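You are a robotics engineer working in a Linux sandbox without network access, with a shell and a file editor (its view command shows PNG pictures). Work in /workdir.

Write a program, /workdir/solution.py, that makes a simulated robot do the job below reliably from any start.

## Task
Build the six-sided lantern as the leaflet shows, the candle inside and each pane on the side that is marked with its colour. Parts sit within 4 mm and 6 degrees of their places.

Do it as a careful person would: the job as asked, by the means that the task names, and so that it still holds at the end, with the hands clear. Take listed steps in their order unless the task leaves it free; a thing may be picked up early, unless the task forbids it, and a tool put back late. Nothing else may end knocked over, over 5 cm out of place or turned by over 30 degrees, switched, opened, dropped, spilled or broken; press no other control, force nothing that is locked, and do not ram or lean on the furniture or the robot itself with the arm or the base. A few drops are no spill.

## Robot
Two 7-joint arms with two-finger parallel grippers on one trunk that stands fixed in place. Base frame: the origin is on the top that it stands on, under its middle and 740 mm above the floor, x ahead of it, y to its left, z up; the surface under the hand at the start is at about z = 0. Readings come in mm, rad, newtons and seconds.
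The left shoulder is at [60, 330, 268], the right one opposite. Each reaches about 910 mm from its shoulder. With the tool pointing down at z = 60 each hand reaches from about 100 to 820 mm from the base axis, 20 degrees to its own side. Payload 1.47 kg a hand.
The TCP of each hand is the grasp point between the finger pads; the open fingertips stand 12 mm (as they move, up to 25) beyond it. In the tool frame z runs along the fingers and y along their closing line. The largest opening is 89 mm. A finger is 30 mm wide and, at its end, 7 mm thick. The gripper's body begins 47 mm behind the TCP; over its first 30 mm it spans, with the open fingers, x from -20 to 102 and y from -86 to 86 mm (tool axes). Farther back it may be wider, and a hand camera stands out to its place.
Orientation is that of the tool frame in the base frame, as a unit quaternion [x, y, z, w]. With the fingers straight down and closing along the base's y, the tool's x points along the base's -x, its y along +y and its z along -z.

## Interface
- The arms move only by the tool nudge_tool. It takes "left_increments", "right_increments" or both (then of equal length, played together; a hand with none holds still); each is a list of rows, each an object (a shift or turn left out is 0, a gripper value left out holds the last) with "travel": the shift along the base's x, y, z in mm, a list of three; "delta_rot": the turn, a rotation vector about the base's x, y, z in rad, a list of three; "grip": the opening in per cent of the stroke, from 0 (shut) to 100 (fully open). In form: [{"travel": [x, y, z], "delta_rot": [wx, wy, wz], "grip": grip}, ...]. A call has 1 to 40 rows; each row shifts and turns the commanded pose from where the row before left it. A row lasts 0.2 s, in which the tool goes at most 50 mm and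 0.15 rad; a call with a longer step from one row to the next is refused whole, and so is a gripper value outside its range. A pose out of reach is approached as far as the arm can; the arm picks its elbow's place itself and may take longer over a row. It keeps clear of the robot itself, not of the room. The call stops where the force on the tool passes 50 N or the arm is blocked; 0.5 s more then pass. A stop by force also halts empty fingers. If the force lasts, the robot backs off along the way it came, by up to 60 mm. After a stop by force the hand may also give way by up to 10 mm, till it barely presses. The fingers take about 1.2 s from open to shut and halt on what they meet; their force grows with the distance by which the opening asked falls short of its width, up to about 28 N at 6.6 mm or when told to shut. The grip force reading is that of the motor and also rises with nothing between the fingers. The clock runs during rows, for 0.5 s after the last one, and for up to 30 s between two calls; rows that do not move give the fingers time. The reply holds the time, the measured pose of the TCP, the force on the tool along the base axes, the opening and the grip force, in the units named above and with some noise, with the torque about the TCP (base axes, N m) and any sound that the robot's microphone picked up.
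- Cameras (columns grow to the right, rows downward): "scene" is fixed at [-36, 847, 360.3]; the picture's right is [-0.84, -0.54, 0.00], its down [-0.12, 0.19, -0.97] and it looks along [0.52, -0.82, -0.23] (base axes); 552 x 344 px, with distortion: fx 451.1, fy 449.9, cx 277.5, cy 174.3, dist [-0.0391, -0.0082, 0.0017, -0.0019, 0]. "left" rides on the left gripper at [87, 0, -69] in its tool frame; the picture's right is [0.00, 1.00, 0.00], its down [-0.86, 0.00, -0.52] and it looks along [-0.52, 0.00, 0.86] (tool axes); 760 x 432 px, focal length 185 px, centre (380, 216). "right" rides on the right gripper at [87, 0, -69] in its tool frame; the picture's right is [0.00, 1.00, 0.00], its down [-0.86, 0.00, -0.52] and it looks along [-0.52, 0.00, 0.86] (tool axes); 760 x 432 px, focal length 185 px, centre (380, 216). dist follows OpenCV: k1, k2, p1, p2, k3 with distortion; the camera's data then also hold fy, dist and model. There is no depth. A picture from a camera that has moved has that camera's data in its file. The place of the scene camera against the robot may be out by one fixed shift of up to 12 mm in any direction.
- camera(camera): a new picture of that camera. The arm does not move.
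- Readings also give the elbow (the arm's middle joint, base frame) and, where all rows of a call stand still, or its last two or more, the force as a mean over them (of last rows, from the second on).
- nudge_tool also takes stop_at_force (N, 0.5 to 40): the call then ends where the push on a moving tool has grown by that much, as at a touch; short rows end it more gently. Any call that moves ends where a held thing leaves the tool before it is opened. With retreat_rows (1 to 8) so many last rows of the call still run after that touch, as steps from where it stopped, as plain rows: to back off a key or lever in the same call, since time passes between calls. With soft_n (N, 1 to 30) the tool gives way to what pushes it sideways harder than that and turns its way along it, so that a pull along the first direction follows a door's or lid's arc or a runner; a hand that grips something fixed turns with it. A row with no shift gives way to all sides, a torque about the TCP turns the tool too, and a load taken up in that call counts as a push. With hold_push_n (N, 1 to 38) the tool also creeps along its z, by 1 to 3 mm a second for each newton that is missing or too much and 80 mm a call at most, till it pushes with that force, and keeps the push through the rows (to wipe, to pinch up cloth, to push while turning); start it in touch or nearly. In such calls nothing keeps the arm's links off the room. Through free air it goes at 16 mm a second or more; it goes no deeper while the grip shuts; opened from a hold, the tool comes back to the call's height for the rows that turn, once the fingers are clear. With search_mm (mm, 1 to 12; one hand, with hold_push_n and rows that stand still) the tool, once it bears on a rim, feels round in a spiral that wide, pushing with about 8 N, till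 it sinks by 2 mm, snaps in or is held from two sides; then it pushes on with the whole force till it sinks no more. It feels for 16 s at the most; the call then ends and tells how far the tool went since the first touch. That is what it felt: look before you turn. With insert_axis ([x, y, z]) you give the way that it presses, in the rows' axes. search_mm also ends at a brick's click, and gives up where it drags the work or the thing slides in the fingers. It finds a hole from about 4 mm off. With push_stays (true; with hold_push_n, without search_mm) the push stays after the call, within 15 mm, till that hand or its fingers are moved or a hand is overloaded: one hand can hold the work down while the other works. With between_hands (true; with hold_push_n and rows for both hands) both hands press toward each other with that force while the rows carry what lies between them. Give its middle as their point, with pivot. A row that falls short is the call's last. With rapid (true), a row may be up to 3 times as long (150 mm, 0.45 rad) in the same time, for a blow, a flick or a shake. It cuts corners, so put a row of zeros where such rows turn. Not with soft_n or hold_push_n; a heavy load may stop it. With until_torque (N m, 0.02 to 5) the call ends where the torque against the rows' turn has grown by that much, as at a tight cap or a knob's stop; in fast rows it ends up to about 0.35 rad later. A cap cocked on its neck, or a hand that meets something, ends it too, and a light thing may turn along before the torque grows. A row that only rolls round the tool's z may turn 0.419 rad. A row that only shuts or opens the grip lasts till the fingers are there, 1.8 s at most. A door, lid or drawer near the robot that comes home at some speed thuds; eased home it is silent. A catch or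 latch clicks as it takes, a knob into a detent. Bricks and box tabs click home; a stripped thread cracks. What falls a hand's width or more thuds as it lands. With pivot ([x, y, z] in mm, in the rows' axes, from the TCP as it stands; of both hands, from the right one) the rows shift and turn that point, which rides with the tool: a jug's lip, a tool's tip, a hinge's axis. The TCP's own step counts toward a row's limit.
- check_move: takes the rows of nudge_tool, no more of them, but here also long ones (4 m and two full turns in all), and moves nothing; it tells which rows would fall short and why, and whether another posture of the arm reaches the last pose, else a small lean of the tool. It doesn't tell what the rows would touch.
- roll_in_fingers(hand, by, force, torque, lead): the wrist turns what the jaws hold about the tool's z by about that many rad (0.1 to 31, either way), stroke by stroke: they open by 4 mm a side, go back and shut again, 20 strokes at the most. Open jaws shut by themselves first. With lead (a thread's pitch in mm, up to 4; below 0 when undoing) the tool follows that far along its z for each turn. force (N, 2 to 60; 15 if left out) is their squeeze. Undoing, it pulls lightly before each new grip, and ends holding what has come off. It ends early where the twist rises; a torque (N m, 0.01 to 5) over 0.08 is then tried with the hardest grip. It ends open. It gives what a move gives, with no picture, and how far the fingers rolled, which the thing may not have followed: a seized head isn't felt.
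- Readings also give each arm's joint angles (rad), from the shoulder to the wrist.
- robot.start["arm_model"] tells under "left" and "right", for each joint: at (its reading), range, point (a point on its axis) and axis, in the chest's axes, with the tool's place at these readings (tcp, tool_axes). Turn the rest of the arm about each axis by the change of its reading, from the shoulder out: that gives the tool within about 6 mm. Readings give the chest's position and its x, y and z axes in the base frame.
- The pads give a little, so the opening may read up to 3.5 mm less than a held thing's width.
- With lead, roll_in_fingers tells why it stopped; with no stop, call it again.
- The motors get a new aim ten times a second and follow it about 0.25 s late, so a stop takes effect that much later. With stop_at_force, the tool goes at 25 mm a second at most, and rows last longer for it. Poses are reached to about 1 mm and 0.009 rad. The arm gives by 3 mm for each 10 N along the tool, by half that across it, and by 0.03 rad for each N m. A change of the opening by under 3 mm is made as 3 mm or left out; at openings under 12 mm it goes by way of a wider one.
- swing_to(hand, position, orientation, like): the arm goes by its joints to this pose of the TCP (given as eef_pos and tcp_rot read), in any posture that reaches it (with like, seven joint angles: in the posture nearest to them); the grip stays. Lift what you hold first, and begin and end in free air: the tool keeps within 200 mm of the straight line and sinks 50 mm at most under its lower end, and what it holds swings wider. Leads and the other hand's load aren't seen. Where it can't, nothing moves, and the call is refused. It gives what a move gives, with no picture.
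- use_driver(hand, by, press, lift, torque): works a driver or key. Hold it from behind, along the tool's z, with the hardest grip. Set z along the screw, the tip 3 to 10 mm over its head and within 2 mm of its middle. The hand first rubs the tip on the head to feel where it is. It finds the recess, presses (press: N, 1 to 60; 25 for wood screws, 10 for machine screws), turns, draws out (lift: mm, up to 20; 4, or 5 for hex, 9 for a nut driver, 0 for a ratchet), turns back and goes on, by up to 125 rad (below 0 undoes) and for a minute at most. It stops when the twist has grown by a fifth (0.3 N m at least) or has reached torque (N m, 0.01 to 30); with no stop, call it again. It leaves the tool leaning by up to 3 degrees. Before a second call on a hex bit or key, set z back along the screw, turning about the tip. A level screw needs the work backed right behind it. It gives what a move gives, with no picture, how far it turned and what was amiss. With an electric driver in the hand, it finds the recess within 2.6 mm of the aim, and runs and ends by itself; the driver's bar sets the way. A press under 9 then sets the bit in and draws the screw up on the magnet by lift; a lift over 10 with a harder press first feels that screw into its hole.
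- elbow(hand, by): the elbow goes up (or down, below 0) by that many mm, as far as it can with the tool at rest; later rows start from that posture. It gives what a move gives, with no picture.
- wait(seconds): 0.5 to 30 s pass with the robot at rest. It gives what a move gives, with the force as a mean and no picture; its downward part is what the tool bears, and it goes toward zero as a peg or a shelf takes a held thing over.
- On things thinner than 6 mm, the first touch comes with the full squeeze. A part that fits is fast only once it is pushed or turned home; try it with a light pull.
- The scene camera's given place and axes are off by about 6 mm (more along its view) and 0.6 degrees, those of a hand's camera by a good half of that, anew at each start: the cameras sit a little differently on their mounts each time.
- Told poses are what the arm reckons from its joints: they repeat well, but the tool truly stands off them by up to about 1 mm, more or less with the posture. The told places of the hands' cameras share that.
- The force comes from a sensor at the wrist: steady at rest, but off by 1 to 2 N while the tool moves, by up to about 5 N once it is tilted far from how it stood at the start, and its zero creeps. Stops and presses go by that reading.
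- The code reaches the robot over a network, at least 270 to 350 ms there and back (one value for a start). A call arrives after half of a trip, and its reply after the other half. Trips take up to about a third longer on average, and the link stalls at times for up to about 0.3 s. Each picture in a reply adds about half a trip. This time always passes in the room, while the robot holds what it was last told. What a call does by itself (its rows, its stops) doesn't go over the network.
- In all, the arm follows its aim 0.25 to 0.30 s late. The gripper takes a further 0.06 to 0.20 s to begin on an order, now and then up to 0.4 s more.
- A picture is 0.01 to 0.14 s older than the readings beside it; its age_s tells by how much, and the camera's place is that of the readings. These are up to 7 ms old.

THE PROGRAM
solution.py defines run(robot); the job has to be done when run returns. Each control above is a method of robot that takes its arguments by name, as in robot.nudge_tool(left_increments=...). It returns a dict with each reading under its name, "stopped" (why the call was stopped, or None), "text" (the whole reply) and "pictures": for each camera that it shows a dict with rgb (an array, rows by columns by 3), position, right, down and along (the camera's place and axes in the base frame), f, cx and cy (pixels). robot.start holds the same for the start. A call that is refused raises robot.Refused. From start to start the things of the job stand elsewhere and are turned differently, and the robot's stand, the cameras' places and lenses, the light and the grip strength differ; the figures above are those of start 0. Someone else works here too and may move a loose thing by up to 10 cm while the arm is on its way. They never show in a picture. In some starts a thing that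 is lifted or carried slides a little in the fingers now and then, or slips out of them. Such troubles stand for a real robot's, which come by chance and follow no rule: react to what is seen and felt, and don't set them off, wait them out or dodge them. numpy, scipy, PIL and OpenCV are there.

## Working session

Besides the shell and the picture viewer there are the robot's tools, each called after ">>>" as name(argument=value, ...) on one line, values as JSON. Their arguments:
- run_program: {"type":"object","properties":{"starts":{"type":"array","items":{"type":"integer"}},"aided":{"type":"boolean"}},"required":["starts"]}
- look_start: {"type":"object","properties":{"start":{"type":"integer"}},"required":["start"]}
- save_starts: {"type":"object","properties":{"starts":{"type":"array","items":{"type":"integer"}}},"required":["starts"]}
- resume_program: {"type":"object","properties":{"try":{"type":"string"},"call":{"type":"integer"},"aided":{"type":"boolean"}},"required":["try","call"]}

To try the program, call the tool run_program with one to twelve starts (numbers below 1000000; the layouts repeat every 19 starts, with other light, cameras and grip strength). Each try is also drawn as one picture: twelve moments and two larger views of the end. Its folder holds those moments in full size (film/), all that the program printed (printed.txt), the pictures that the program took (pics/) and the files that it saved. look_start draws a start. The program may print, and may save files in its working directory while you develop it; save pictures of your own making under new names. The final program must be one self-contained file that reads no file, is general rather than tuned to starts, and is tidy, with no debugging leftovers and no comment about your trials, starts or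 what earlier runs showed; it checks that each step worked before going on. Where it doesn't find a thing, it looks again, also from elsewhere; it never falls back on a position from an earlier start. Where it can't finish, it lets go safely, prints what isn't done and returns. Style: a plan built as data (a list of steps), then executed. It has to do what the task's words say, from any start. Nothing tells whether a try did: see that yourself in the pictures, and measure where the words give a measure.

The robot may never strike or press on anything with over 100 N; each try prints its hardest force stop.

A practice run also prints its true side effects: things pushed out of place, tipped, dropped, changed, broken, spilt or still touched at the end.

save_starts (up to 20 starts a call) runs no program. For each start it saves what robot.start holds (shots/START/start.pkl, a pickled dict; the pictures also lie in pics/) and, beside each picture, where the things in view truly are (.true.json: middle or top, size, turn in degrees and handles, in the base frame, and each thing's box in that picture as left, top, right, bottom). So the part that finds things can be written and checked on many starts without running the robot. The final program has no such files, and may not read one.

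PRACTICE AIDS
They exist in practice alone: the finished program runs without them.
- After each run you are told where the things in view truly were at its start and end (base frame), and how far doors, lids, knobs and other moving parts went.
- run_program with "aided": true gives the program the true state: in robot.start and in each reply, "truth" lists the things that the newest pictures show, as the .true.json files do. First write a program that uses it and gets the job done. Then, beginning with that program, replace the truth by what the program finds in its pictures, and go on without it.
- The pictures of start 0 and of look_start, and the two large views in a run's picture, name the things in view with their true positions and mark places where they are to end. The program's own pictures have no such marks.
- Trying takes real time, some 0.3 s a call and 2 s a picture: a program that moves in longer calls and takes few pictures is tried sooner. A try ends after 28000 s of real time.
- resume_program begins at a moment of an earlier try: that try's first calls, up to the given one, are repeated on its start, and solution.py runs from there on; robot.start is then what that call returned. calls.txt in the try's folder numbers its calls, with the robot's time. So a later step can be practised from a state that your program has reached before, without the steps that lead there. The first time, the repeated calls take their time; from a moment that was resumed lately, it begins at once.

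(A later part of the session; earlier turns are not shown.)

```bash
cd /workdir; grep -B12 -A12 "PRINT 221" runs/022_start22/log.txt | cut -c1-140; echo; grep -A32 "PRINT 154 stopped" runs/022_start25/log.txt | cut -c1-140;  echo; grep -B12 -A14 "PRINT 170" runs/022_start28/log.txt | cut -c1-140; grep -B8 -A14 "PRINT 79" runs/022_start28/log.txt | cut -c1-140
```

```text
[184 376s]   track plinth 428.5 -2.0 0.0 y-0.5 l0.0 s0.88 n593
[187 385s]   short 1.0 miss [ 0.4 -0.2 -1.  -0.2 -0.1 -0.2]
[191 392s]   track plinth 427.8 -2.2 0.0 y-0.5 l0.0 s0.88 n686
[191 392s]   locate post [ 0.3  0.  -0.4 -0.1  0.2  1.3] s0.89 n189 sd [0.8 0.5 1.3 0.3 0.5 1.2]
[194 399s] POST left turn 90 lean 0 r 294 wrist -92 5
[196 402s]   track post holder 207.9 136.9 0.0 y117.4 l0.0 s0.92 n414
[198 404s]   track post holder 207.7 137.1 0.0 y117.4 l0.0 s0.94 n388
[212 434s]   in hand [-0.4  0.5  0.8  0.2  0.3 -0.8] s0.89
[212 434s]   track plinth 428.0 -1.9 0.0 y-0.6 l0.0 s0.89 n672
[216 442s]   in hand [-0.3  0.3  0.9  0.1  0.2 -0.7] s0.85
[216 442s]   track plinth 427.7 -2.1 0.0 y-0.8 l0.0 s0.93 n513
[219 451s]   short 0.6 miss [ 0.7  0.2 -0.6  0.2 -0.2  0.1]
PRINT 221 post: the left arm cannot get there with this grip
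PRINT 223 RECOVERED plinth []
[225 463s] POST left turn 90 lean 0 r 303 wrist -104 4
[227 466s]   track post holder 206.9 136.8 0.0 y117.3 l0.0 s0.90 n365
[229 469s]   track post holder 206.9 137.2 0.0 y117.2 l0.0 s0.89 n364
[239 492s]   in hand [ 0.   1.4  1.7  0.6  0.  -0.1] s0.87
[239 492s]   track plinth 427.9 -1.8 0.0 y-0.5 l0.0 s0.87 n705
[243 499s]   in hand None
[243 499s]   track plinth 427.7 -2.0 0.0 y-0.7 l0.0 s0.88 n553
PRINT 244 post: the left arm did not get there (out of reach)
PRINT 245 Stopped: the left arm did not get there (out of reach).
PRINT 247 SOUND ['heard: thud']
PRINT 251 Not done: post, post, blue pane, green pane, orange pane, blue pane, green pane, orange pane, roof.

PRINT 154 stopped follow<glide<rise<take stopped in row 5 (left hand): the held thing left the tool; the comman [300.0, 155.2, 202.9]
PRINT 154 post: the left arm did not get there (stopped in row 5 (left hand): the held thing left the tool; the commanded pose is now the me
[162 351s]   locate post [ 0.2  0.7  0.2  0.3 -0.1  1. ] s0.89 n514 sd [0.3 0.3 0.5 0.2 0.2 1.2]
PRINT 162 RECOVERED post holder []
[164 354s] POST left turn -30 lean 0 r 313 wrist 89 -114
[166 357s]   track post holder 322.5 215.0 0.0 y98.2 l0.0 s0.95 n440
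[168 360s]   track post holder 322.4 214.7 0.0 y98.3 l0.0 s0.92 n394
[178 386s]   in hand [ -0.4  -0.5 -30.2  -0.1   0.1   1.9] s0.75
[178 386s]   track plinth 408.8 -71.2 0.0 y53.5 l0.0 s0.96 n624
[182 394s]   in hand [ -0.1  -0.7 -32.3  -0.1  -0.    1. ] s0.72
[182 394s]   track plinth 408.7 -71.5 0.0 y53.5 l0.0 s0.92 n600
[189 410s]   short -5.6 miss [-0.  -1.2  5.6 -0.2  0.2 -0.2]
[193 417s]   track plinth 408.6 -71.2 0.0 y53.5 l0.0 s0.88 n685
[193 417s]   locate post [ 0.  -0.1 -2.4  0.3 -0.4  0.3] s0.45 n190 sd [0.9 0.6 2.1 0.4 0.6 1.6]
PRINT 193 NOT SITTING post
[195 421s]   track plinth 408.5 -71.2 0.0 y53.5 l0.0 s0.86 n644
[195 421s]   locate post [-0.5  0.2 -1.8  0.1 -0.6  0.4] s0.49 n162 sd [0.5 0.9 2.3 0.7 0.3 1.5]
PRINT 195 NOT SITTING post
[197 425s]   track plinth 408.3 -71.1 0.0 y53.6 l0.0 s0.90 n581
[197 425s]   locate post [ 0.8  0.4 -1.9  0.  -0.9  0.6] s0.46 n162 sd [0.5 0.9 2.1 0.6 0.3 1.6]
PRINT 197 NOT SITTING post
PRINT 197 post: it does not sit in its place
PRINT 199 RECOVERED plinth [('lantern post', [456.0, 27.0, 9.0], 101.0, 90)]
[201 433s] POST left turn -90 lean 0 r 342 wrist 37 74
[203 436s]   track post holder 322.3 214.8 0.0 y98.4 l0.0 s0.97 n414
[205 439s]   track post holder 322.4 214.6 0.0 y98.4 l0.0 s0.93 n382
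[218 466s]   in hand [ 0.1 -0.9  1.1 -0.5 -0.1  0.2] s0.96
[218 466s]   track plinth 408.6 -70.8 0.0 y53.6 l0.0 s0.86 n675
[222 474s]   in hand [ 0.  -0.2  0.9 -0.1 -0.1  0.2] s0.95
[222 474s]   track plinth 408.3 -70.9 0.0 y53.6 l0.0 s0.82 n503
[224 482s]   short 1.1 miss [ 0.1  0.8 -1.1 -0.1 -0.1 -0.1]
[228 490s]   track plinth 408.4 -70.7 0.0 y53.4 l0.0 s0.89 n550
[228 490s]   locate post [-0.1 -0.1  1.1 -0.1  0.3  0.1] s0.93 n135 sd [0.8 0.5 1.4 0.3 0.5 1.8]

[128 269s]   in hand [-0.7 -0.3  1.2 -0.2  0.1  1.1] s0.86
[128 269s]   track plinth 407.8 74.5 0.0 y15.8 l0.0 s0.86 n422
[134 283s]   short 0.7 miss [ 0.4 -0.  -0.8  0.3  0.1  0.1]
[138 290s]   track plinth 407.4 74.8 0.0 y15.8 l0.0 s0.93 n570
[138 290s]   locate post [ 0.6  0.2 -1.1  0.5  0.1 -0.3] s0.87 n189 sd [0.8 0.6 1.3 0.4 0.5 1.2]
[141 296s] POST left turn -30 lean 0 r 201 wrist 73 -39
[143 298s]   track post holder 228.3 235.0 0.0 y92.3 l0.0 s0.78 n450
[145 301s]   track post holder 228.0 235.1 0.0 y92.3 l0.0 s0.80 n425
[160 333s]   in hand [ -0.3  -1.2 -27.9  -0.1  -0.   -2.2] s0.70
[160 333s]   track plinth 407.2 74.2 0.0 y15.9 l0.0 s0.85 n569
[164 340s]   in hand [-0.3 -1.2 -4.  -0.1 -0.  -2.5] s0.68
[164 340s]   track plinth 407.7 74.4 0.0 y15.9 l0.0 s0.88 n559
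PRINT 170 JAM post 21.0
[170 352s]   short 21.0 miss [  1.1  -0.3 -21.   -0.2  -0.5  -0.2]
[173 356s]   in hand [ -0.1  -0.8 -25.9  -0.1  -0.    0.1] s0.70
[173 356s]   track plinth 407.4 73.8 0.0 y15.9 l0.0 s0.82 n574
[177 363s]   in hand [ -1.9   0.2 -33.9   0.5   0.9  -0.6] s0.68
[177 363s]   track plinth 407.6 74.5 0.0 y15.9 l0.0 s0.86 n538
[183 378s]   short -5.8 miss [ 0.4 -0.3  5.8 -0.1 -0.3  0.3]
[187 385s]   track plinth 407.5 74.3 0.0 y15.9 l0.0 s0.80 n633
[187 385s]   locate post [-0.7  1.4  0.3  1.   1.2 -0.3] s0.22 n216 sd [0.9 0.6 2.3 0.4 0.8 1.8]
PRINT 187 NOT SITTING post
[189 388s]   track plinth 406.8 74.0 0.0 y15.9 l0.0 s0.78 n599
[189 388s]   locate post [-0.7  0.1 -1.2  1.6 -0.3 -1.3] s0.28 n162 sd [0.6 0.9 2.5 0.7 0.4 1.6]
PRINT 189 NOT SITTING post
[191 392s]   track plinth 407.2 74.0 0.0 y15.6 l0.0 s0.81 n544
[191 392s]   locate post [-0.4 -0.  10.1 -0.2  0.5 -0.1] s0.43 n173 sd [0.4 0.7 2.  0.6 0.3 1.7]
[53 115s]   locate candle [ 0.3  0.2  0.6 -0.4  0.5  0. ] s0.94 n54 sd [0.8 0.5 0.8 0.8 0.8 0. ]
[57 124s] POST left turn -90 lean 10 r 143 wrist 19 29
[59 128s]   track post holder 228.6 235.2 0.0 y92.3 l0.0 s0.78 n642
[61 131s]   track post holder 228.1 235.3 0.0 y92.3 l0.0 s0.74 n626
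[74 160s]   in hand [-0.5 -0.9  0.4 -0.5  0.  -1.6] s0.89
[74 160s]   track plinth 407.4 74.1 0.0 y16.0 l0.0 s0.89 n470
[78 168s]   in hand [-0.4 -0.1  0.2 -0.  -0.  -1.5] s0.88
[78 168s]   track plinth 407.6 74.8 0.0 y15.8 l0.0 s0.86 n416
PRINT 79 JAM post 9.4
[79 172s]   short 9.4 miss [ 0.2 -0.1 -9.6 -0.3 -0.  -0.5]
[82 177s]   in hand [-0.4 -2.9  0.2 -1.6 -0.1 -1.7] s0.90
[82 177s]   track plinth 407.3 74.1 0.0 y15.9 l0.0 s0.88 n470
[86 184s]   in hand [-0.4 -2.7  0.2 -1.5 -0.1 -1.8] s0.84
[86 184s]   track plinth 407.5 75.0 0.0 y15.8 l0.0 s0.86 n421
PRINT 89 JAM post 10.8
[89 192s]   short 10.8 miss [ -0.7   0.2 -10.8  -0.1  -0.3  -0.1]
[92 196s]   in hand [-0.2 -3.9 -0.  -2.1 -0.2 -3.7] s0.87
[92 196s]   track plinth 407.6 74.3 0.0 y15.9 l0.0 s0.85 n470
[96 204s]   in hand [-0.2 -3.5 -0.1 -2.  -0.2 -3.3] s0.83
[96 204s]   track plinth 407.5 74.8 0.0 y15.9 l0.0 s0.88 n430
[100 215s]   short 0.6 miss [ 0.9  0.4 -0.7  0.1 -0.   0.1]
[104 222s]   track plinth 407.6 74.7 0.0 y15.8 l0.0 s0.89 n474
[104 222s]   locate post [ 0.  -0.2  0.3 -0.2 -0.1  0.1] s0.94 n162 sd [0.8 0.5 1.3 0.4 0.5 1.7]
```

```bash
cd /workdir && wc -l src/*.py && cat src/a_head.py src/b_shapes.py
```

```text
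   74 src/a_head.py
  177 src/b_shapes.py
  134 src/c_vision.py
  128 src/d_search.py
  250 src/e_hands.py
  230 src/f_world.py
  278 src/g_job.py
 1271 total
"""Builds the six-sided lantern: candle, six posts, six panes, roof.

Every part is found with the hand cameras by fitting its known shape to the pictures. Lengths are in mm, angles
in degrees, and a place is a 4 x 4 matrix in the base frame.
"""
from collections import namedtuple
from functools import cached_property
from itertools import islice, permutations, product

import cv2
import numpy as np
from scipy.ndimage import gaussian_filter1d
from scipy.spatial import ConvexHull
from scipy.spatial.transform import Rotation


# ---------------------------------------------------------------- places

def place(x=0.0, y=0.0, z=0.0, yaw=0.0):
    return twist([x, y, z, 0, 0, yaw])


def twist(step):
    """The place given by a shift and a rotation vector."""
    return frame(Rotation.from_rotvec(np.array(step[3:], float), degrees=True).as_matrix(), step[:3])


def frame(axes, origin):
    out = np.eye(4)
    out[:3, :3], out[:3, 3] = axes, origin
    return out


def untwist(at):
    return np.r_[at[:3, 3], Rotation.from_matrix(at[:3, :3]).as_rotvec(degrees=True)]


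def inverse(at):
    return frame(at[:3, :3].T, -at[:3, :3].T @ at[:3, 3])


def apply(at, points):
    return np.asarray(points, float) @ at[:3, :3].T + at[:3, 3]


def yaw_of(at):
    return np.degrees(np.arctan2(at[1, 0], at[0, 0]))


def lean_of(at):
    return np.degrees(np.arccos(min(1.0, abs(at[2, 2]))))


def wrap(angle, period=360):
    return (angle + period / 2) % period - period / 2


def gap(a, b):
    """Level distance between two places."""
    return np.linalg.norm(a[:2, 3] - b[:2, 3])


def ring(radius, z, corners=24):
    turn = np.arange(corners) * 2 * np.pi / corners
    return np.column_stack([radius * np.cos(turn), radius * np.sin(turn), np.full(corners, float(z))])


def oblong(x0, x1, half_y, z):
    return np.array([[x0, -half_y, z], [x1, -half_y, z], [x1, half_y, z], [x0, half_y, z]], float)


def block(x, y, z):
    return np.array([[a, b, c] for a in x for b in y for c in z], float)


# ---------------------------------------------------------------- the kit

class Shape:
    """A rigid thing in its own frame: sharp edges, round rods, clear slabs, convex solids and patches of colour."""

    def __init__(self):
        self.edges = np.zeros((0, 2, 3))
        self.rods, self.slabs, self.solids, self.patches = [], [], [], []

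    def line(self, a, b, spacing=4.0):
        a, b = np.array(a, float), np.array(b, float)
        length = np.linalg.norm(b - a)
        count = max(1, round(length / spacing))
        points = a + (b - a) * ((np.arange(count) + 1) / (count + 1))[:, None]
        self.edges = np.vstack([self.edges, np.stack([points, np.tile((b - a) / length, (count, 1))], 1)])
        return self

    def loop(self, corners, spacing=4.0):
        for a, b in zip(corners, np.roll(corners, -1, 0)):
            self.line(a, b, spacing)
        return self

    def rod(self, radius, low, high):
        self.rods.append((np.eye(4), radius, low, high))
        return self

    def slab(self, middle, half):
        self.slabs.append((middle, np.array(half)))
        return self.solid(apply(middle, block(*[(-h, h) for h in half])))

    def solid(self, *corners):
        corners = np.vstack(corners)
        self.solids.append((corners, np.unique(ConvexHull(corners).equations.round(5), axis=0)))
        return self

    def patch(self, colour, points, weight=1.0):
        self.patches.append((colour, np.array(points, float), weight))
        return self

    def add(self, other, at):
        moved = np.stack([apply(at, other.edges[:, 0]), other.edges[:, 1] @ at[:3, :3].T], 1)
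        self.edges = np.vstack([self.edges, moved])
        self.rods += [(at @ rod[0], *rod[1:]) for rod in other.rods]
        self.slabs += [(at @ middle, half) for middle, half in other.slabs]
        self.solids += [(apply(at, corners), faces @ inverse(at)) for corners, faces in other.solids]
        self.patches += [(colour, apply(at, points), weight) for colour, points, weight in other.patches]
        return self

    def outline(self, eye):
        """Points and directions of all the edges, with the outlines of rods and slabs as seen from the eye."""
        found = [self.edges]
        for at, radius, low, high in self.rods:
            x, y, _ = apply(inverse(at), eye)
            if np.hypot(x, y) > 1.5 * radius:
                for side in (-1, 1):
                    turn = np.arctan2(y, x) + side * np.arccos(radius / np.hypot(x, y))
                    spot = radius * np.cos(turn), radius * np.sin(turn)
                    found.append(Shape().line(*apply(at, [(*spot, low), (*spot, high)])).edges)
        for at, half in self.slabs:
            for corner, axis in product(block(*[(-h, h) for h in half]), range(3)):
                facing = np.delete(np.sign(corner) * apply(inverse(at), eye) > half, axis)
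                if corner[axis] < 0 and facing.sum() == 1:
                    found.append(Shape().line(*apply(at, [corner, corner + 2 * half * np.eye(3)[axis]])).edges)
        found = np.vstack(found)
        return found[:, 0], found[:, 1]


DECK = 22.0                 # top of the plinth and of the post holder
POST_CIRCLE = 60.2
POST_LENGTH, TENON = 124.0, 14.0
PANE_WIDTH, PANE_HEIGHT = 51.0, 108.0
SLOT_FLOOR = 8.0            # where posts and panes stand in their holders
CANDLE_HEIGHT, RECESS_FLOOR = 48.5, 8.0
ROOF_SKIRT = 10.0
POST_TOP = DECK + POST_LENGTH - TENON

MARK = block([61.8], [-12, -4, 4, 12], [DECK])
PANE_FACE = block([-18, -6, 6, 18], [0], [55, 70, 85, 100])
POST_MIDDLE = ring(1.5, POST_LENGTH, 9)
NOTCHES = [apply(place(yaw=yaw), block([5, 5.8, 6.5], [-1, 0, 1], [POST_LENGTH])) for yaw in (120, -120, 60, -60)]
SOCKETS = [place(yaw=60 * k) @ place(POST_CIRCLE, 0, DECK - TENON) for k in range(6)]
SIDES = [place(yaw=60 * k + 30) @ place(POST_CIRCLE * np.cos(np.pi / 6), 0, DECK, 90) for k in range(6)]
POST_SLOTS = [place(x, y, SLOT_FLOOR) for y in (30, -30) for x in (55, 0, -55)]
PANE_SLOTS = [place(x, y, SLOT_FLOOR) for x in (-42, 42) for y in (-55, 0, 55)]


def plinth_shape():
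    shape = Shape().loop(ring(80.35, DECK, 6)).loop(ring(19.75, DECK, 36))
    shape.solid(ring(80.35, DECK, 6), ring(82, 0, 6))
    for k in range(6):
        corner, side = place(yaw=60 * k), place(yaw=60 * k + 30)
        shape.loop(apply(corner, oblong(53.4, 67.0, 5.3, DECK)), 3)
        shape.loop(apply(side, oblong(56.7, 66.85, 17.15, DECK)), 3)
        shape.patch("mark", apply(side, MARK))
        shape.patch("warm", apply(corner, [(30, 0, DECK), (45, 0, DECK), (40, 23, DECK), (72, 0, DECK)]))
        shape.patch("table", apply(side, block([82], [-30, -10, 10, 30], [0])))
    return shape


def plain_post_shape():
    shape = Shape().rod(8.9, TENON, POST_LENGTH - 2)
    shape.solid(ring(9, TENON, 12), ring(9, POST_LENGTH - 2, 12), ring(7, POST_LENGTH, 12))
    return shape.patch("brass", block([0], [0], [45, 70, 95, 120]), 0.5)


def post_shape():
    """A post from close by, with its tenon and its two grooves."""
    shape = plain_post_shape().loop(oblong(-5.3, 5.3, 4.0, 0), 1.5).solid(block([-5.3, 5.3], [-4, 4], [0, TENON]))
    for radius, z in ((8.9, TENON), (9, POST_LENGTH - 2), (7, POST_LENGTH)):
        rim = ring(radius, z)
        for k in sorted(set(range(24)) - {7, 8, 15, 16}):
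            shape.line(rim[k], rim[(k + 1) % 24])
    for groove in (place(yaw=120), place(yaw=-120)):
        shape.line(*apply(groove, block([4.15], [-2.25, 2.25], [POST_LENGTH])), 1.5)
        for y in (-2.25, 2.25):
            shape.line(*apply(groove, block([8.7], [y], [TENON, POST_LENGTH - 2])))
            shape.line(*apply(groove, block([4.15, 6.6], [y], [POST_LENGTH])), 1.2)
    return shape


def loose_pane_shape():
    """A pane with play in its slot: it hides what is behind it, but its edges tell nothing."""
    half = PANE_WIDTH / 2
    shape = Shape().solid(block([-half, half], [-2, 2], [0, 16]), block([-half, half], [-5, 5], [PANE_HEIGHT]))
    return shape.patch("glass", block([-18, 18], [0], [55, 95]))


def holder_shape(half_x, half_y, top, slots, slot_x, slot_y):
    shape = Shape().loop(oblong(-half_x, half_x, half_y, top), 3).loop(oblong(-half_x, half_x, half_y, 0), 5)
    for slot in slots:
        shape.loop(apply(slot, oblong(-slot_x, slot_x, slot_y, top - SLOT_FLOOR)), 3)
    shape.solid(block([-half_x, half_x], [-half_y, half_y], [0, top]))
    for colour, grow, z in (("wood", -7, top), ("table", 9, 0)):
        rim = Shape().loop(oblong(-half_x - grow, half_x + grow, half_y + grow, z), 20)
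        shape.patch(colour, rim.edges[:, 0])
    return shape


def candle_shape():
    shape = Shape().rod(19, 2, CANDLE_HEIGHT).loop(ring(19, CANDLE_HEIGHT, 36)).loop(ring(18.7, 0.5, 36))
    shape.solid(ring(18.7, 0), ring(19, CANDLE_HEIGHT)).solid(ring(4, CANDLE_HEIGHT, 6), ring(4, 68, 6))
    return shape.patch("cream", ring(13, CANDLE_HEIGHT, 12)).patch("table", ring(30, CANDLE_HEIGHT, 12))


def roof_shape():
    shape = Shape().loop(ring(76, 14, 6), 3).rod(8, 70, 88)
    shape.solid(ring(76, 0, 6), ring(76, 14, 6), ring(42, 32, 6))
    shape.solid(ring(34, 32, 12), ring(34, 45, 12), ring(24, 60, 12), ring(8, 68, 12))
    shape.solid(ring(8, 68, 12), ring(10, 92, 12), ring(3, 102, 12))
    for k in range(6):
        shape.patch("brass", apply(place(yaw=60 * k), [(66, 0, 18), (50, 29, 18), (45, 0, 30), (15, 0, 64)]))
        shape.patch("table", apply(place(yaw=60 * k + 30), block([76], [-28, 0, 28], [0])))
    return shape


POST, CANDLE, ROOF = post_shape(), candle_shape(), roof_shape()
PANE = Shape().slab(place(z=PANE_HEIGHT / 2), [PANE_WIDTH / 2, 2, PANE_HEIGHT / 2])
POST_HOLDER = holder_shape(80, 50, DECK, POST_SLOTS, 6.8, 5.3)
PANE_HOLDER = holder_shape(80, 75, 24, PANE_SLOTS, 27, 3.2)


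def obstacle_points(shape):
    return np.vstack([np.zeros((0, 3)), shape.edges[::2, 0]] + [corners for corners, _ in shape.solids])


def gripper_shape(opening):
    """The hand in its tool frame."""
    shape = Shape().solid(block([-38, 38], [-52, 52], [-150, -47]))
    inner, tip = opening / 2 + 1.5, 25 - 13 * (opening / 89) ** 2
    for side in (-1, 1):
        shape.solid(block([-16, 16], [side * inner, side * (inner + 8)], [tip]),
                    block([-17, 17], [side * inner, side * (inner + 17)], [tip - 42]))
        shape.solid(block([-18, 18], [side * (inner + 3), side * (inner + 20)], [tip - 40]),
                    block([-18, 18], [side * 10, side * (inner / 2 + 62)], [-60]))
    return shape
```

```bash
cd /workdir && cat src/c_vision.py src/d_search.py
```

```text
# ---------------------------------------------------------------- seeing

CAMERA_IN_TOOL = frame(Rotation.from_euler("y", -31.1, degrees=True).as_matrix() @ place(yaw=90)[:3, :3], [87, 0, -69])
Fit = namedtuple("Fit", "at share count spread")


class View:
    """A picture of a hand camera. The mount is that camera's offset from its told place."""

    def __init__(self, picture, mount, opening):
        self.rgb = np.asarray(picture["rgb"], np.float32)
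        self.focal = picture["f"]
        self.centre = np.array([picture["cx"], picture["cy"]]) - 0.5
        axes = Rotation.from_matrix(np.column_stack([picture[k] for k in ("right", "down", "along")])).as_matrix()
        self.told = frame(axes, picture["position"])
        self.tool = self.told @ inverse(CAMERA_IN_TOOL)
        self.mount = mount
        self.gripper = Shape().add(gripper_shape(opening), self.tool)

    @property
    def camera(self):
        return self.told @ self.mount

    @cached_property
    def tones(self):
        return Tones(self)

    def pixels(self, points):
        seen = apply(inverse(self.camera), points)
        return self.focal * seen[..., :2] / np.maximum(seen[..., 2:], 1.0) + self.centre

    def sample(self, pixels, image=None):
        pixels = pixels.astype(np.float32)
        return cv2.remap(self.rgb if image is None else image, pixels[..., 0], pixels[..., 1], cv2.INTER_LINEAR)

    def inside(self, pixels, border=4):
        return ((pixels > border) & (pixels < np.array(self.rgb.shape[1::-1]) - 1 - border)).all(-1)

    def hidden(self, points, shape, margin):
        """Which points lie behind the shape's solids, grown by the margin."""
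        eye = self.camera[:3, 3]
        out = np.zeros(len(points), bool)
        for _, faces in shape.solids:
            start = points @ faces[:, :3].T + faces[:, 3] - margin
            end = faces[:, :3] @ eye + faces[:, 3] - margin
            crossing = start / np.where(start == end, 1e-9, start - end)
            enter = np.where((start > 0) & (end <= 0), crossing, 0).max(1)
            leave = np.where((start <= 0) & (end > 0), crossing, 1).min(1)
            out |= (enter < leave) & ~((start > 0) & (end > 0)).any(1)
        return out

    def shows(self, points, own, others):
        free = self.inside(self.pixels(points)) & ~self.hidden(points, self.gripper, 1.0)
        return free & ~self.hidden(points, own, -0.4) & ~self.hidden(points, others, 1.5)


class Probe:
    """The contrast across each visible edge point of a shape in one view, and how those points move with it."""
    STEP = 0.25

    def __init__(self, view, shape, at, others, reach):
        points, directions = shape.outline(apply(inverse(at), view.camera[:3, 3]))
        shown = view.shows(apply(at, points), Shape().add(shape, at), others)
        points, directions = points[shown], directions[shown]
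        to_camera = inverse(view.camera) @ at
        seen, along = apply(to_camera, points), directions @ to_camera[:3, :3].T
        plane = np.cross(seen, along)
        plane /= np.linalg.norm(plane[:, :2], axis=1, keepdims=True) + 1e-9
        slope = plane * view.focal / seen[:, 2:]
        own = slope @ to_camera[:3, :3]
        self.by_place = np.hstack([own, np.radians(np.cross(points, own))])
        self.by_mount = -np.hstack([slope, np.radians(np.cross(seen, slope))])
        self.offsets = np.arange(-reach - 1.5, reach + 1.6, self.STEP)
        self.contrast = np.zeros((len(points), len(self.offsets)))
        if len(points):
            rays = view.pixels(apply(at, points))[:, None] + self.offsets[:, None] * plane[:, None, :2]
            change = gaussian_filter1d(view.sample(rays), 0.5 / self.STEP, axis=1, order=1) / self.STEP
            self.contrast = np.linalg.norm(change, axis=2)

    def support(self, steps):
        """How well the edges would lie on contrast after each of these small steps of the shape."""
        peaks = self.contrast - gaussian_filter1d(self.contrast, 2.0 / self.STEP, axis=1, mode="nearest")
        peaks = np.maximum(peaks, 0)
        peaks = gaussian_filter1d(peaks / (peaks + 4), 0.6 / self.STEP, axis=1)
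        index = np.rint((steps @ self.by_place.T - self.offsets[0]) / self.STEP).astype(int)
        return peaks[np.arange(len(peaks)), np.clip(index, 0, len(self.offsets) - 1)].sum(1)

    def nearest(self, reach):
        """The offset in pixels of the picture's edge from each point, and whether there is such an edge."""
        before, here, after = self.contrast[:, :-2], self.contrast[:, 1:-1], self.contrast[:, 2:]
        offsets = self.offsets[1:-1]
        merit = np.sqrt(here) * np.exp(-0.5 * (offsets / reach) ** 2) * ((here > before) & (here >= after) & (here > 5))
        pick = np.arange(len(merit)), merit.argmax(1)
        bend = np.minimum(before[pick] - 2 * here[pick] + after[pick], -1e-6)
        offset = offsets[pick[1]] + self.STEP * np.clip((before[pick] - after[pick]) / (2 * bend), -1, 1)
        return offset, merit[pick] > 0


ON_TABLE = np.array([20, 20, 0, 0, 0, 20.0])


def snap(views, shape, starts, others, span, toll=0.0, start_toll=0.0):
    """The place with the best edge support on grids round the starts, that far along and about each own axis."""
    shares = np.stack(np.meshgrid(*(np.linspace(-1, 1, 13) if s else [0.0] for s in span)), -1).reshape(-1, 6)
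    support = np.array([sum(Probe(view, shape, at, others, 16).support(shares * span) for view in views)
                        - start_toll * k for k, at in enumerate(starts)]) - toll * np.sqrt(abs(shares)).sum(1)
    start, step = np.unravel_index(support.argmax(), support.shape)
    return starts[start] @ twist(shares[step] * span)


def fit(views, shape, at, others, freedom=ON_TABLE, mount_freedom=np.zeros(6), reaches=(2.5, 1.5, 1.0, 1.0)):
    """Moves the shape, and the camera's mount if that is given freedom, till its edges lie on those in the views."""
    freedom = np.r_[freedom, mount_freedom]
    free = freedom > 0
    prior, total = np.diag(1 / freedom[free] ** 2), np.zeros(free.sum())
    for reach in reaches:
        probes = [Probe(view, shape, at, others, 2 * reach) for view in views]
        offset, found = np.hstack([probe.nearest(reach) for probe in probes])
        slopes = np.vstack([np.hstack([probe.by_place, probe.by_mount]) for probe in probes])[:, free]
        step = np.zeros(12)
        for _ in range(6):
            miss = offset - slopes @ step[free]
            weight = found / (1 + (miss / (0.4 * reach)) ** 2)
            information = (slopes.T * weight) @ slopes + prior
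            step[free] = np.linalg.solve(information, (slopes.T * weight) @ offset - prior @ total)
        total += step[free]
        at = at @ twist(step[:6])
        for view in views:
            view.mount = view.mount @ twist(step[6:])
    spread = np.zeros(12)
    spread[free] = np.sqrt(np.diag(np.linalg.inv(information)))
    return Fit(at, (found * (abs(miss) < 0.8)).sum() / max(1, len(miss)), len(miss), spread[:6])



# Ranges of log(red / green), log(green / blue) and log(green), each taken against the table's.
TONES = {
    "table": [(-0.08, 0.07), (-0.1, 0.12), (-9, 0.16)],
    "cream": [(-0.15, 0.08), (-0.08, 0.25), (0.16, 9)],
    "wood": [(0.08, 0.38), (0.02, 0.33), (-9, -0.2)],
    "warm": [(0.09, 0.36), (0.3, 0.72), (-9, 9)],
    "brass": [(0.08, 0.6), (0.55, 9), (-9, 9)],
    "green": [(-9, -0.06), (0.1, 9), (-9, 9)],
    "blue": [(-9, 0.1), (-9, -0.14), (-9, 9)],
    "orange": [(0.34, 9), (0.05, 9), (-9, 9)],
    "peach": [(0.12, 0.5), (0.2, 0.8), (-0.03, 9)],
}
COLOURS = ("blue", "green", "orange")
MARK_TONES = ("blue", "green", "peach")
BLENDS = {"glass": COLOURS, "mark": MARK_TONES}
WORK_AREA = np.array([(40.0, -520.0), (640.0, 660.0)])


class Tones:
    """The colours in a view, freed of the camera's cast."""

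    def __init__(self, view):
        self.view, self.maps = view, {}
        table = block(range(100, 520, 20), range(-300, 460, 20), [0])
        table = table[view.shows(table, Shape(), Shape())]
        white = np.median(view.sample(view.pixels(table)[None])[0], 0) if len(table) else view.rgb.mean((0, 1))
        red, green, blue = np.moveaxis(np.log((cv2.GaussianBlur(view.rgb, (0, 0), 0.6) + 4) / (white + 4)), 2, 0)
        self.ratios = np.dstack([red - green, green - blue, green])
        rows, columns = np.mgrid[2:view.rgb.shape[0]:4, 2:view.rgb.shape[1]:4]
        rays = np.dstack([(np.dstack([columns, rows]) - view.centre) / view.focal, np.ones(rows.shape)])
        covered = view.hidden(apply(view.camera, 400 * rays.reshape(-1, 3)), view.gripper, 2.0)
        self.clear = cv2.resize(np.float32(~covered).reshape(rows.shape), view.rgb.shape[1::-1])

    def likeness(self, colour):
        """From 0 to 1 for each pixel."""
        if colour in BLENDS:
            return np.max([self.likeness(one) for one in BLENDS[colour]], 0)
        low, high = np.float32(TONES[colour]).T
        return np.clip(np.minimum(self.ratios - low, high - self.ratios).min(2) / 0.08 + 0.5, 0, 1)

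    def votes(self, colour, points):
        """1 where a point shows that colour, -1 where it shows another, 0 where it is out of sight."""
        if colour not in self.maps:
            self.maps[colour] = (2 * self.likeness(colour) - 1) * self.clear
        return self.view.sample(self.view.pixels(points), self.maps[colour])


def likely_places(views, shape, area, yaws, count=6, cell=4.0, rim=32):
    """The places in the area where the views best show the shape's colours."""
    x, y = np.meshgrid(*(np.arange(low - rim * cell, high + rim * cell, cell) for low, high in area.T), indexing="ij")
    spots = [(colour, point, weight) for colour, points, weight in shape.patches for point in points]
    maps = {(colour, z): sum(view.tones.votes(colour, np.dstack([x, y, np.full(x.shape, z)])) for view in views)
            for colour, z in {(colour, point[2]) for colour, point, _ in spots}}
    rows, columns = np.array(x.shape) - 2 * rim
    score = np.zeros((len(yaws), rows, columns), np.float32)
    for layer, yaw in zip(score, yaws):
        cells = rim + np.rint(apply(place(yaw=yaw), [point for _, point, _ in spots]) / cell).astype(int)
        for (colour, point, weight), (i, j, _) in zip(spots, cells):
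            layer += weight * maps[colour, point[2]][i:i + rows, j:j + columns]
    found = []
    for _ in range(count):
        k, i, j = np.unravel_index(score.argmax(), score.shape)
        found.append(place(x[i + rim, j + rim], y[i + rim, j + rim], 0, yaws[k]))
        score[abs(yaws - yaws[k]) <= 15, max(0, i - 4):i + 5, max(0, j - 4):j + 5] = -np.inf
    return found


def colour_match(views, shape, at, others):
    """The share of the shape's patches in sight that show their colour."""
    total = seen = 0.0
    for view in views:
        for colour, points, weight in shape.patches:
            points = apply(at, points)
            points = points[view.shows(points, Shape(), others)]
            if len(points):
                total += weight * view.tones.votes(colour, points[None]).sum()
                seen += weight * len(points)
    return 0.5 + 0.5 * total / seen if seen else 0.0


def best_views(views, shape, at, others, count=4):
    """The views that show most of the shape, and show it largest."""
    def extent(view):
        points = apply(at, shape.outline(apply(inverse(at), view.camera[:3, 3]))[0][::3])
        points = points[view.shows(points, Shape().add(shape, at), others)]
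        return (1 / np.linalg.norm(points - view.camera[:3, 3], axis=1)).sum()
    return sorted(views, key=extent, reverse=True)[:count]


def colour_votes(views, colours, points, others):
    """For each colour, the share of the points in sight that show it."""
    votes = [[view.tones.votes(colour, points[None])[0][view.shows(points, Shape(), others)] for view in views]
             for colour in colours]
    return np.array([(np.hstack(some) + 1).sum() / max(2, 2 * len(np.hstack(some))) for some in votes])


def two_of_each(votes):
    """Gives six things two of each colour by their votes; None if another way to do so is nearly as good."""
    orders = sorted(set(permutations([0, 0, 1, 1, 2, 2])), key=lambda order: -votes[range(6), order].sum())
    if votes[range(6), orders[0]].sum() - votes[range(6), orders[1]].sum() < 0.3:
        return None
    return [COLOURS[k] for k in orders[0]]


def fit_in_hand(view, part, held, others):
    """The part's place in the tool frame, after any slide or twist in the fingers, or None if it is not seen there."""
    shape, up = Shape().add(part.kind.shape, held), (view.tool @ held)[:3, 2]
    if part.colour:
        slides = np.arange(-34, 6, 0.5)
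        strip = apply(view.tool @ held, block(np.arange(-24.5, 25), [0], [PANE_HEIGHT]))
        strip = strip[np.argsort(np.linalg.norm(strip - view.camera[:3, 3], axis=1))]
        line = np.vstack([strip, strip + strip[-1] - strip[0]]) + slides[:, None, None] * up
        likeness = view.tones.likeness(part.colour)
        votes = np.max([view.sample(view.pixels(line + y * view.tool[:3, 1]), likeness) for y in (-1, 0, 1)], 0)
        merit = votes[:, :len(strip)].mean(1) - votes[:, len(strip):].mean(1)
        if merit.max() < 0.3:
            return None
        at = frame(view.tool[:3, :3], view.tool[:3, 3] + slides[merit.argmax()] * up)
        found = fit([view], shape, at, others, np.array([0, 1, 0, 0.3, 0, 0]), reaches=(1.5, 1, 1))
    else:
        twists = part.kind.name == "roof" or wrap(15 * round(heading_of(inverse(held)) / 15)) in GROOVE_IN_SIGHT
        starts = [frame(view.tool[:3, :3], view.tool[:3, 3] + slide * up) for slide in range(0, -33, -4)]
        at = snap([view], shape, starts, others, [0, 1.5, 2, 0, 0, 0], start_toll=0.4)
        at = snap([view], shape, [at], others, [0, 0, 1.5, 0, 3 * (part.kind.name != "candle"), 9 * twists], toll=3)
        found = fit([view], shape, at, others, np.array([0.5, 1, 3, 0.3, 0.3, 3 * twists]), reaches=(1.5, 1, 1))
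    return inverse(view.tool) @ found.at @ held if found.share > 0.45 else None
```

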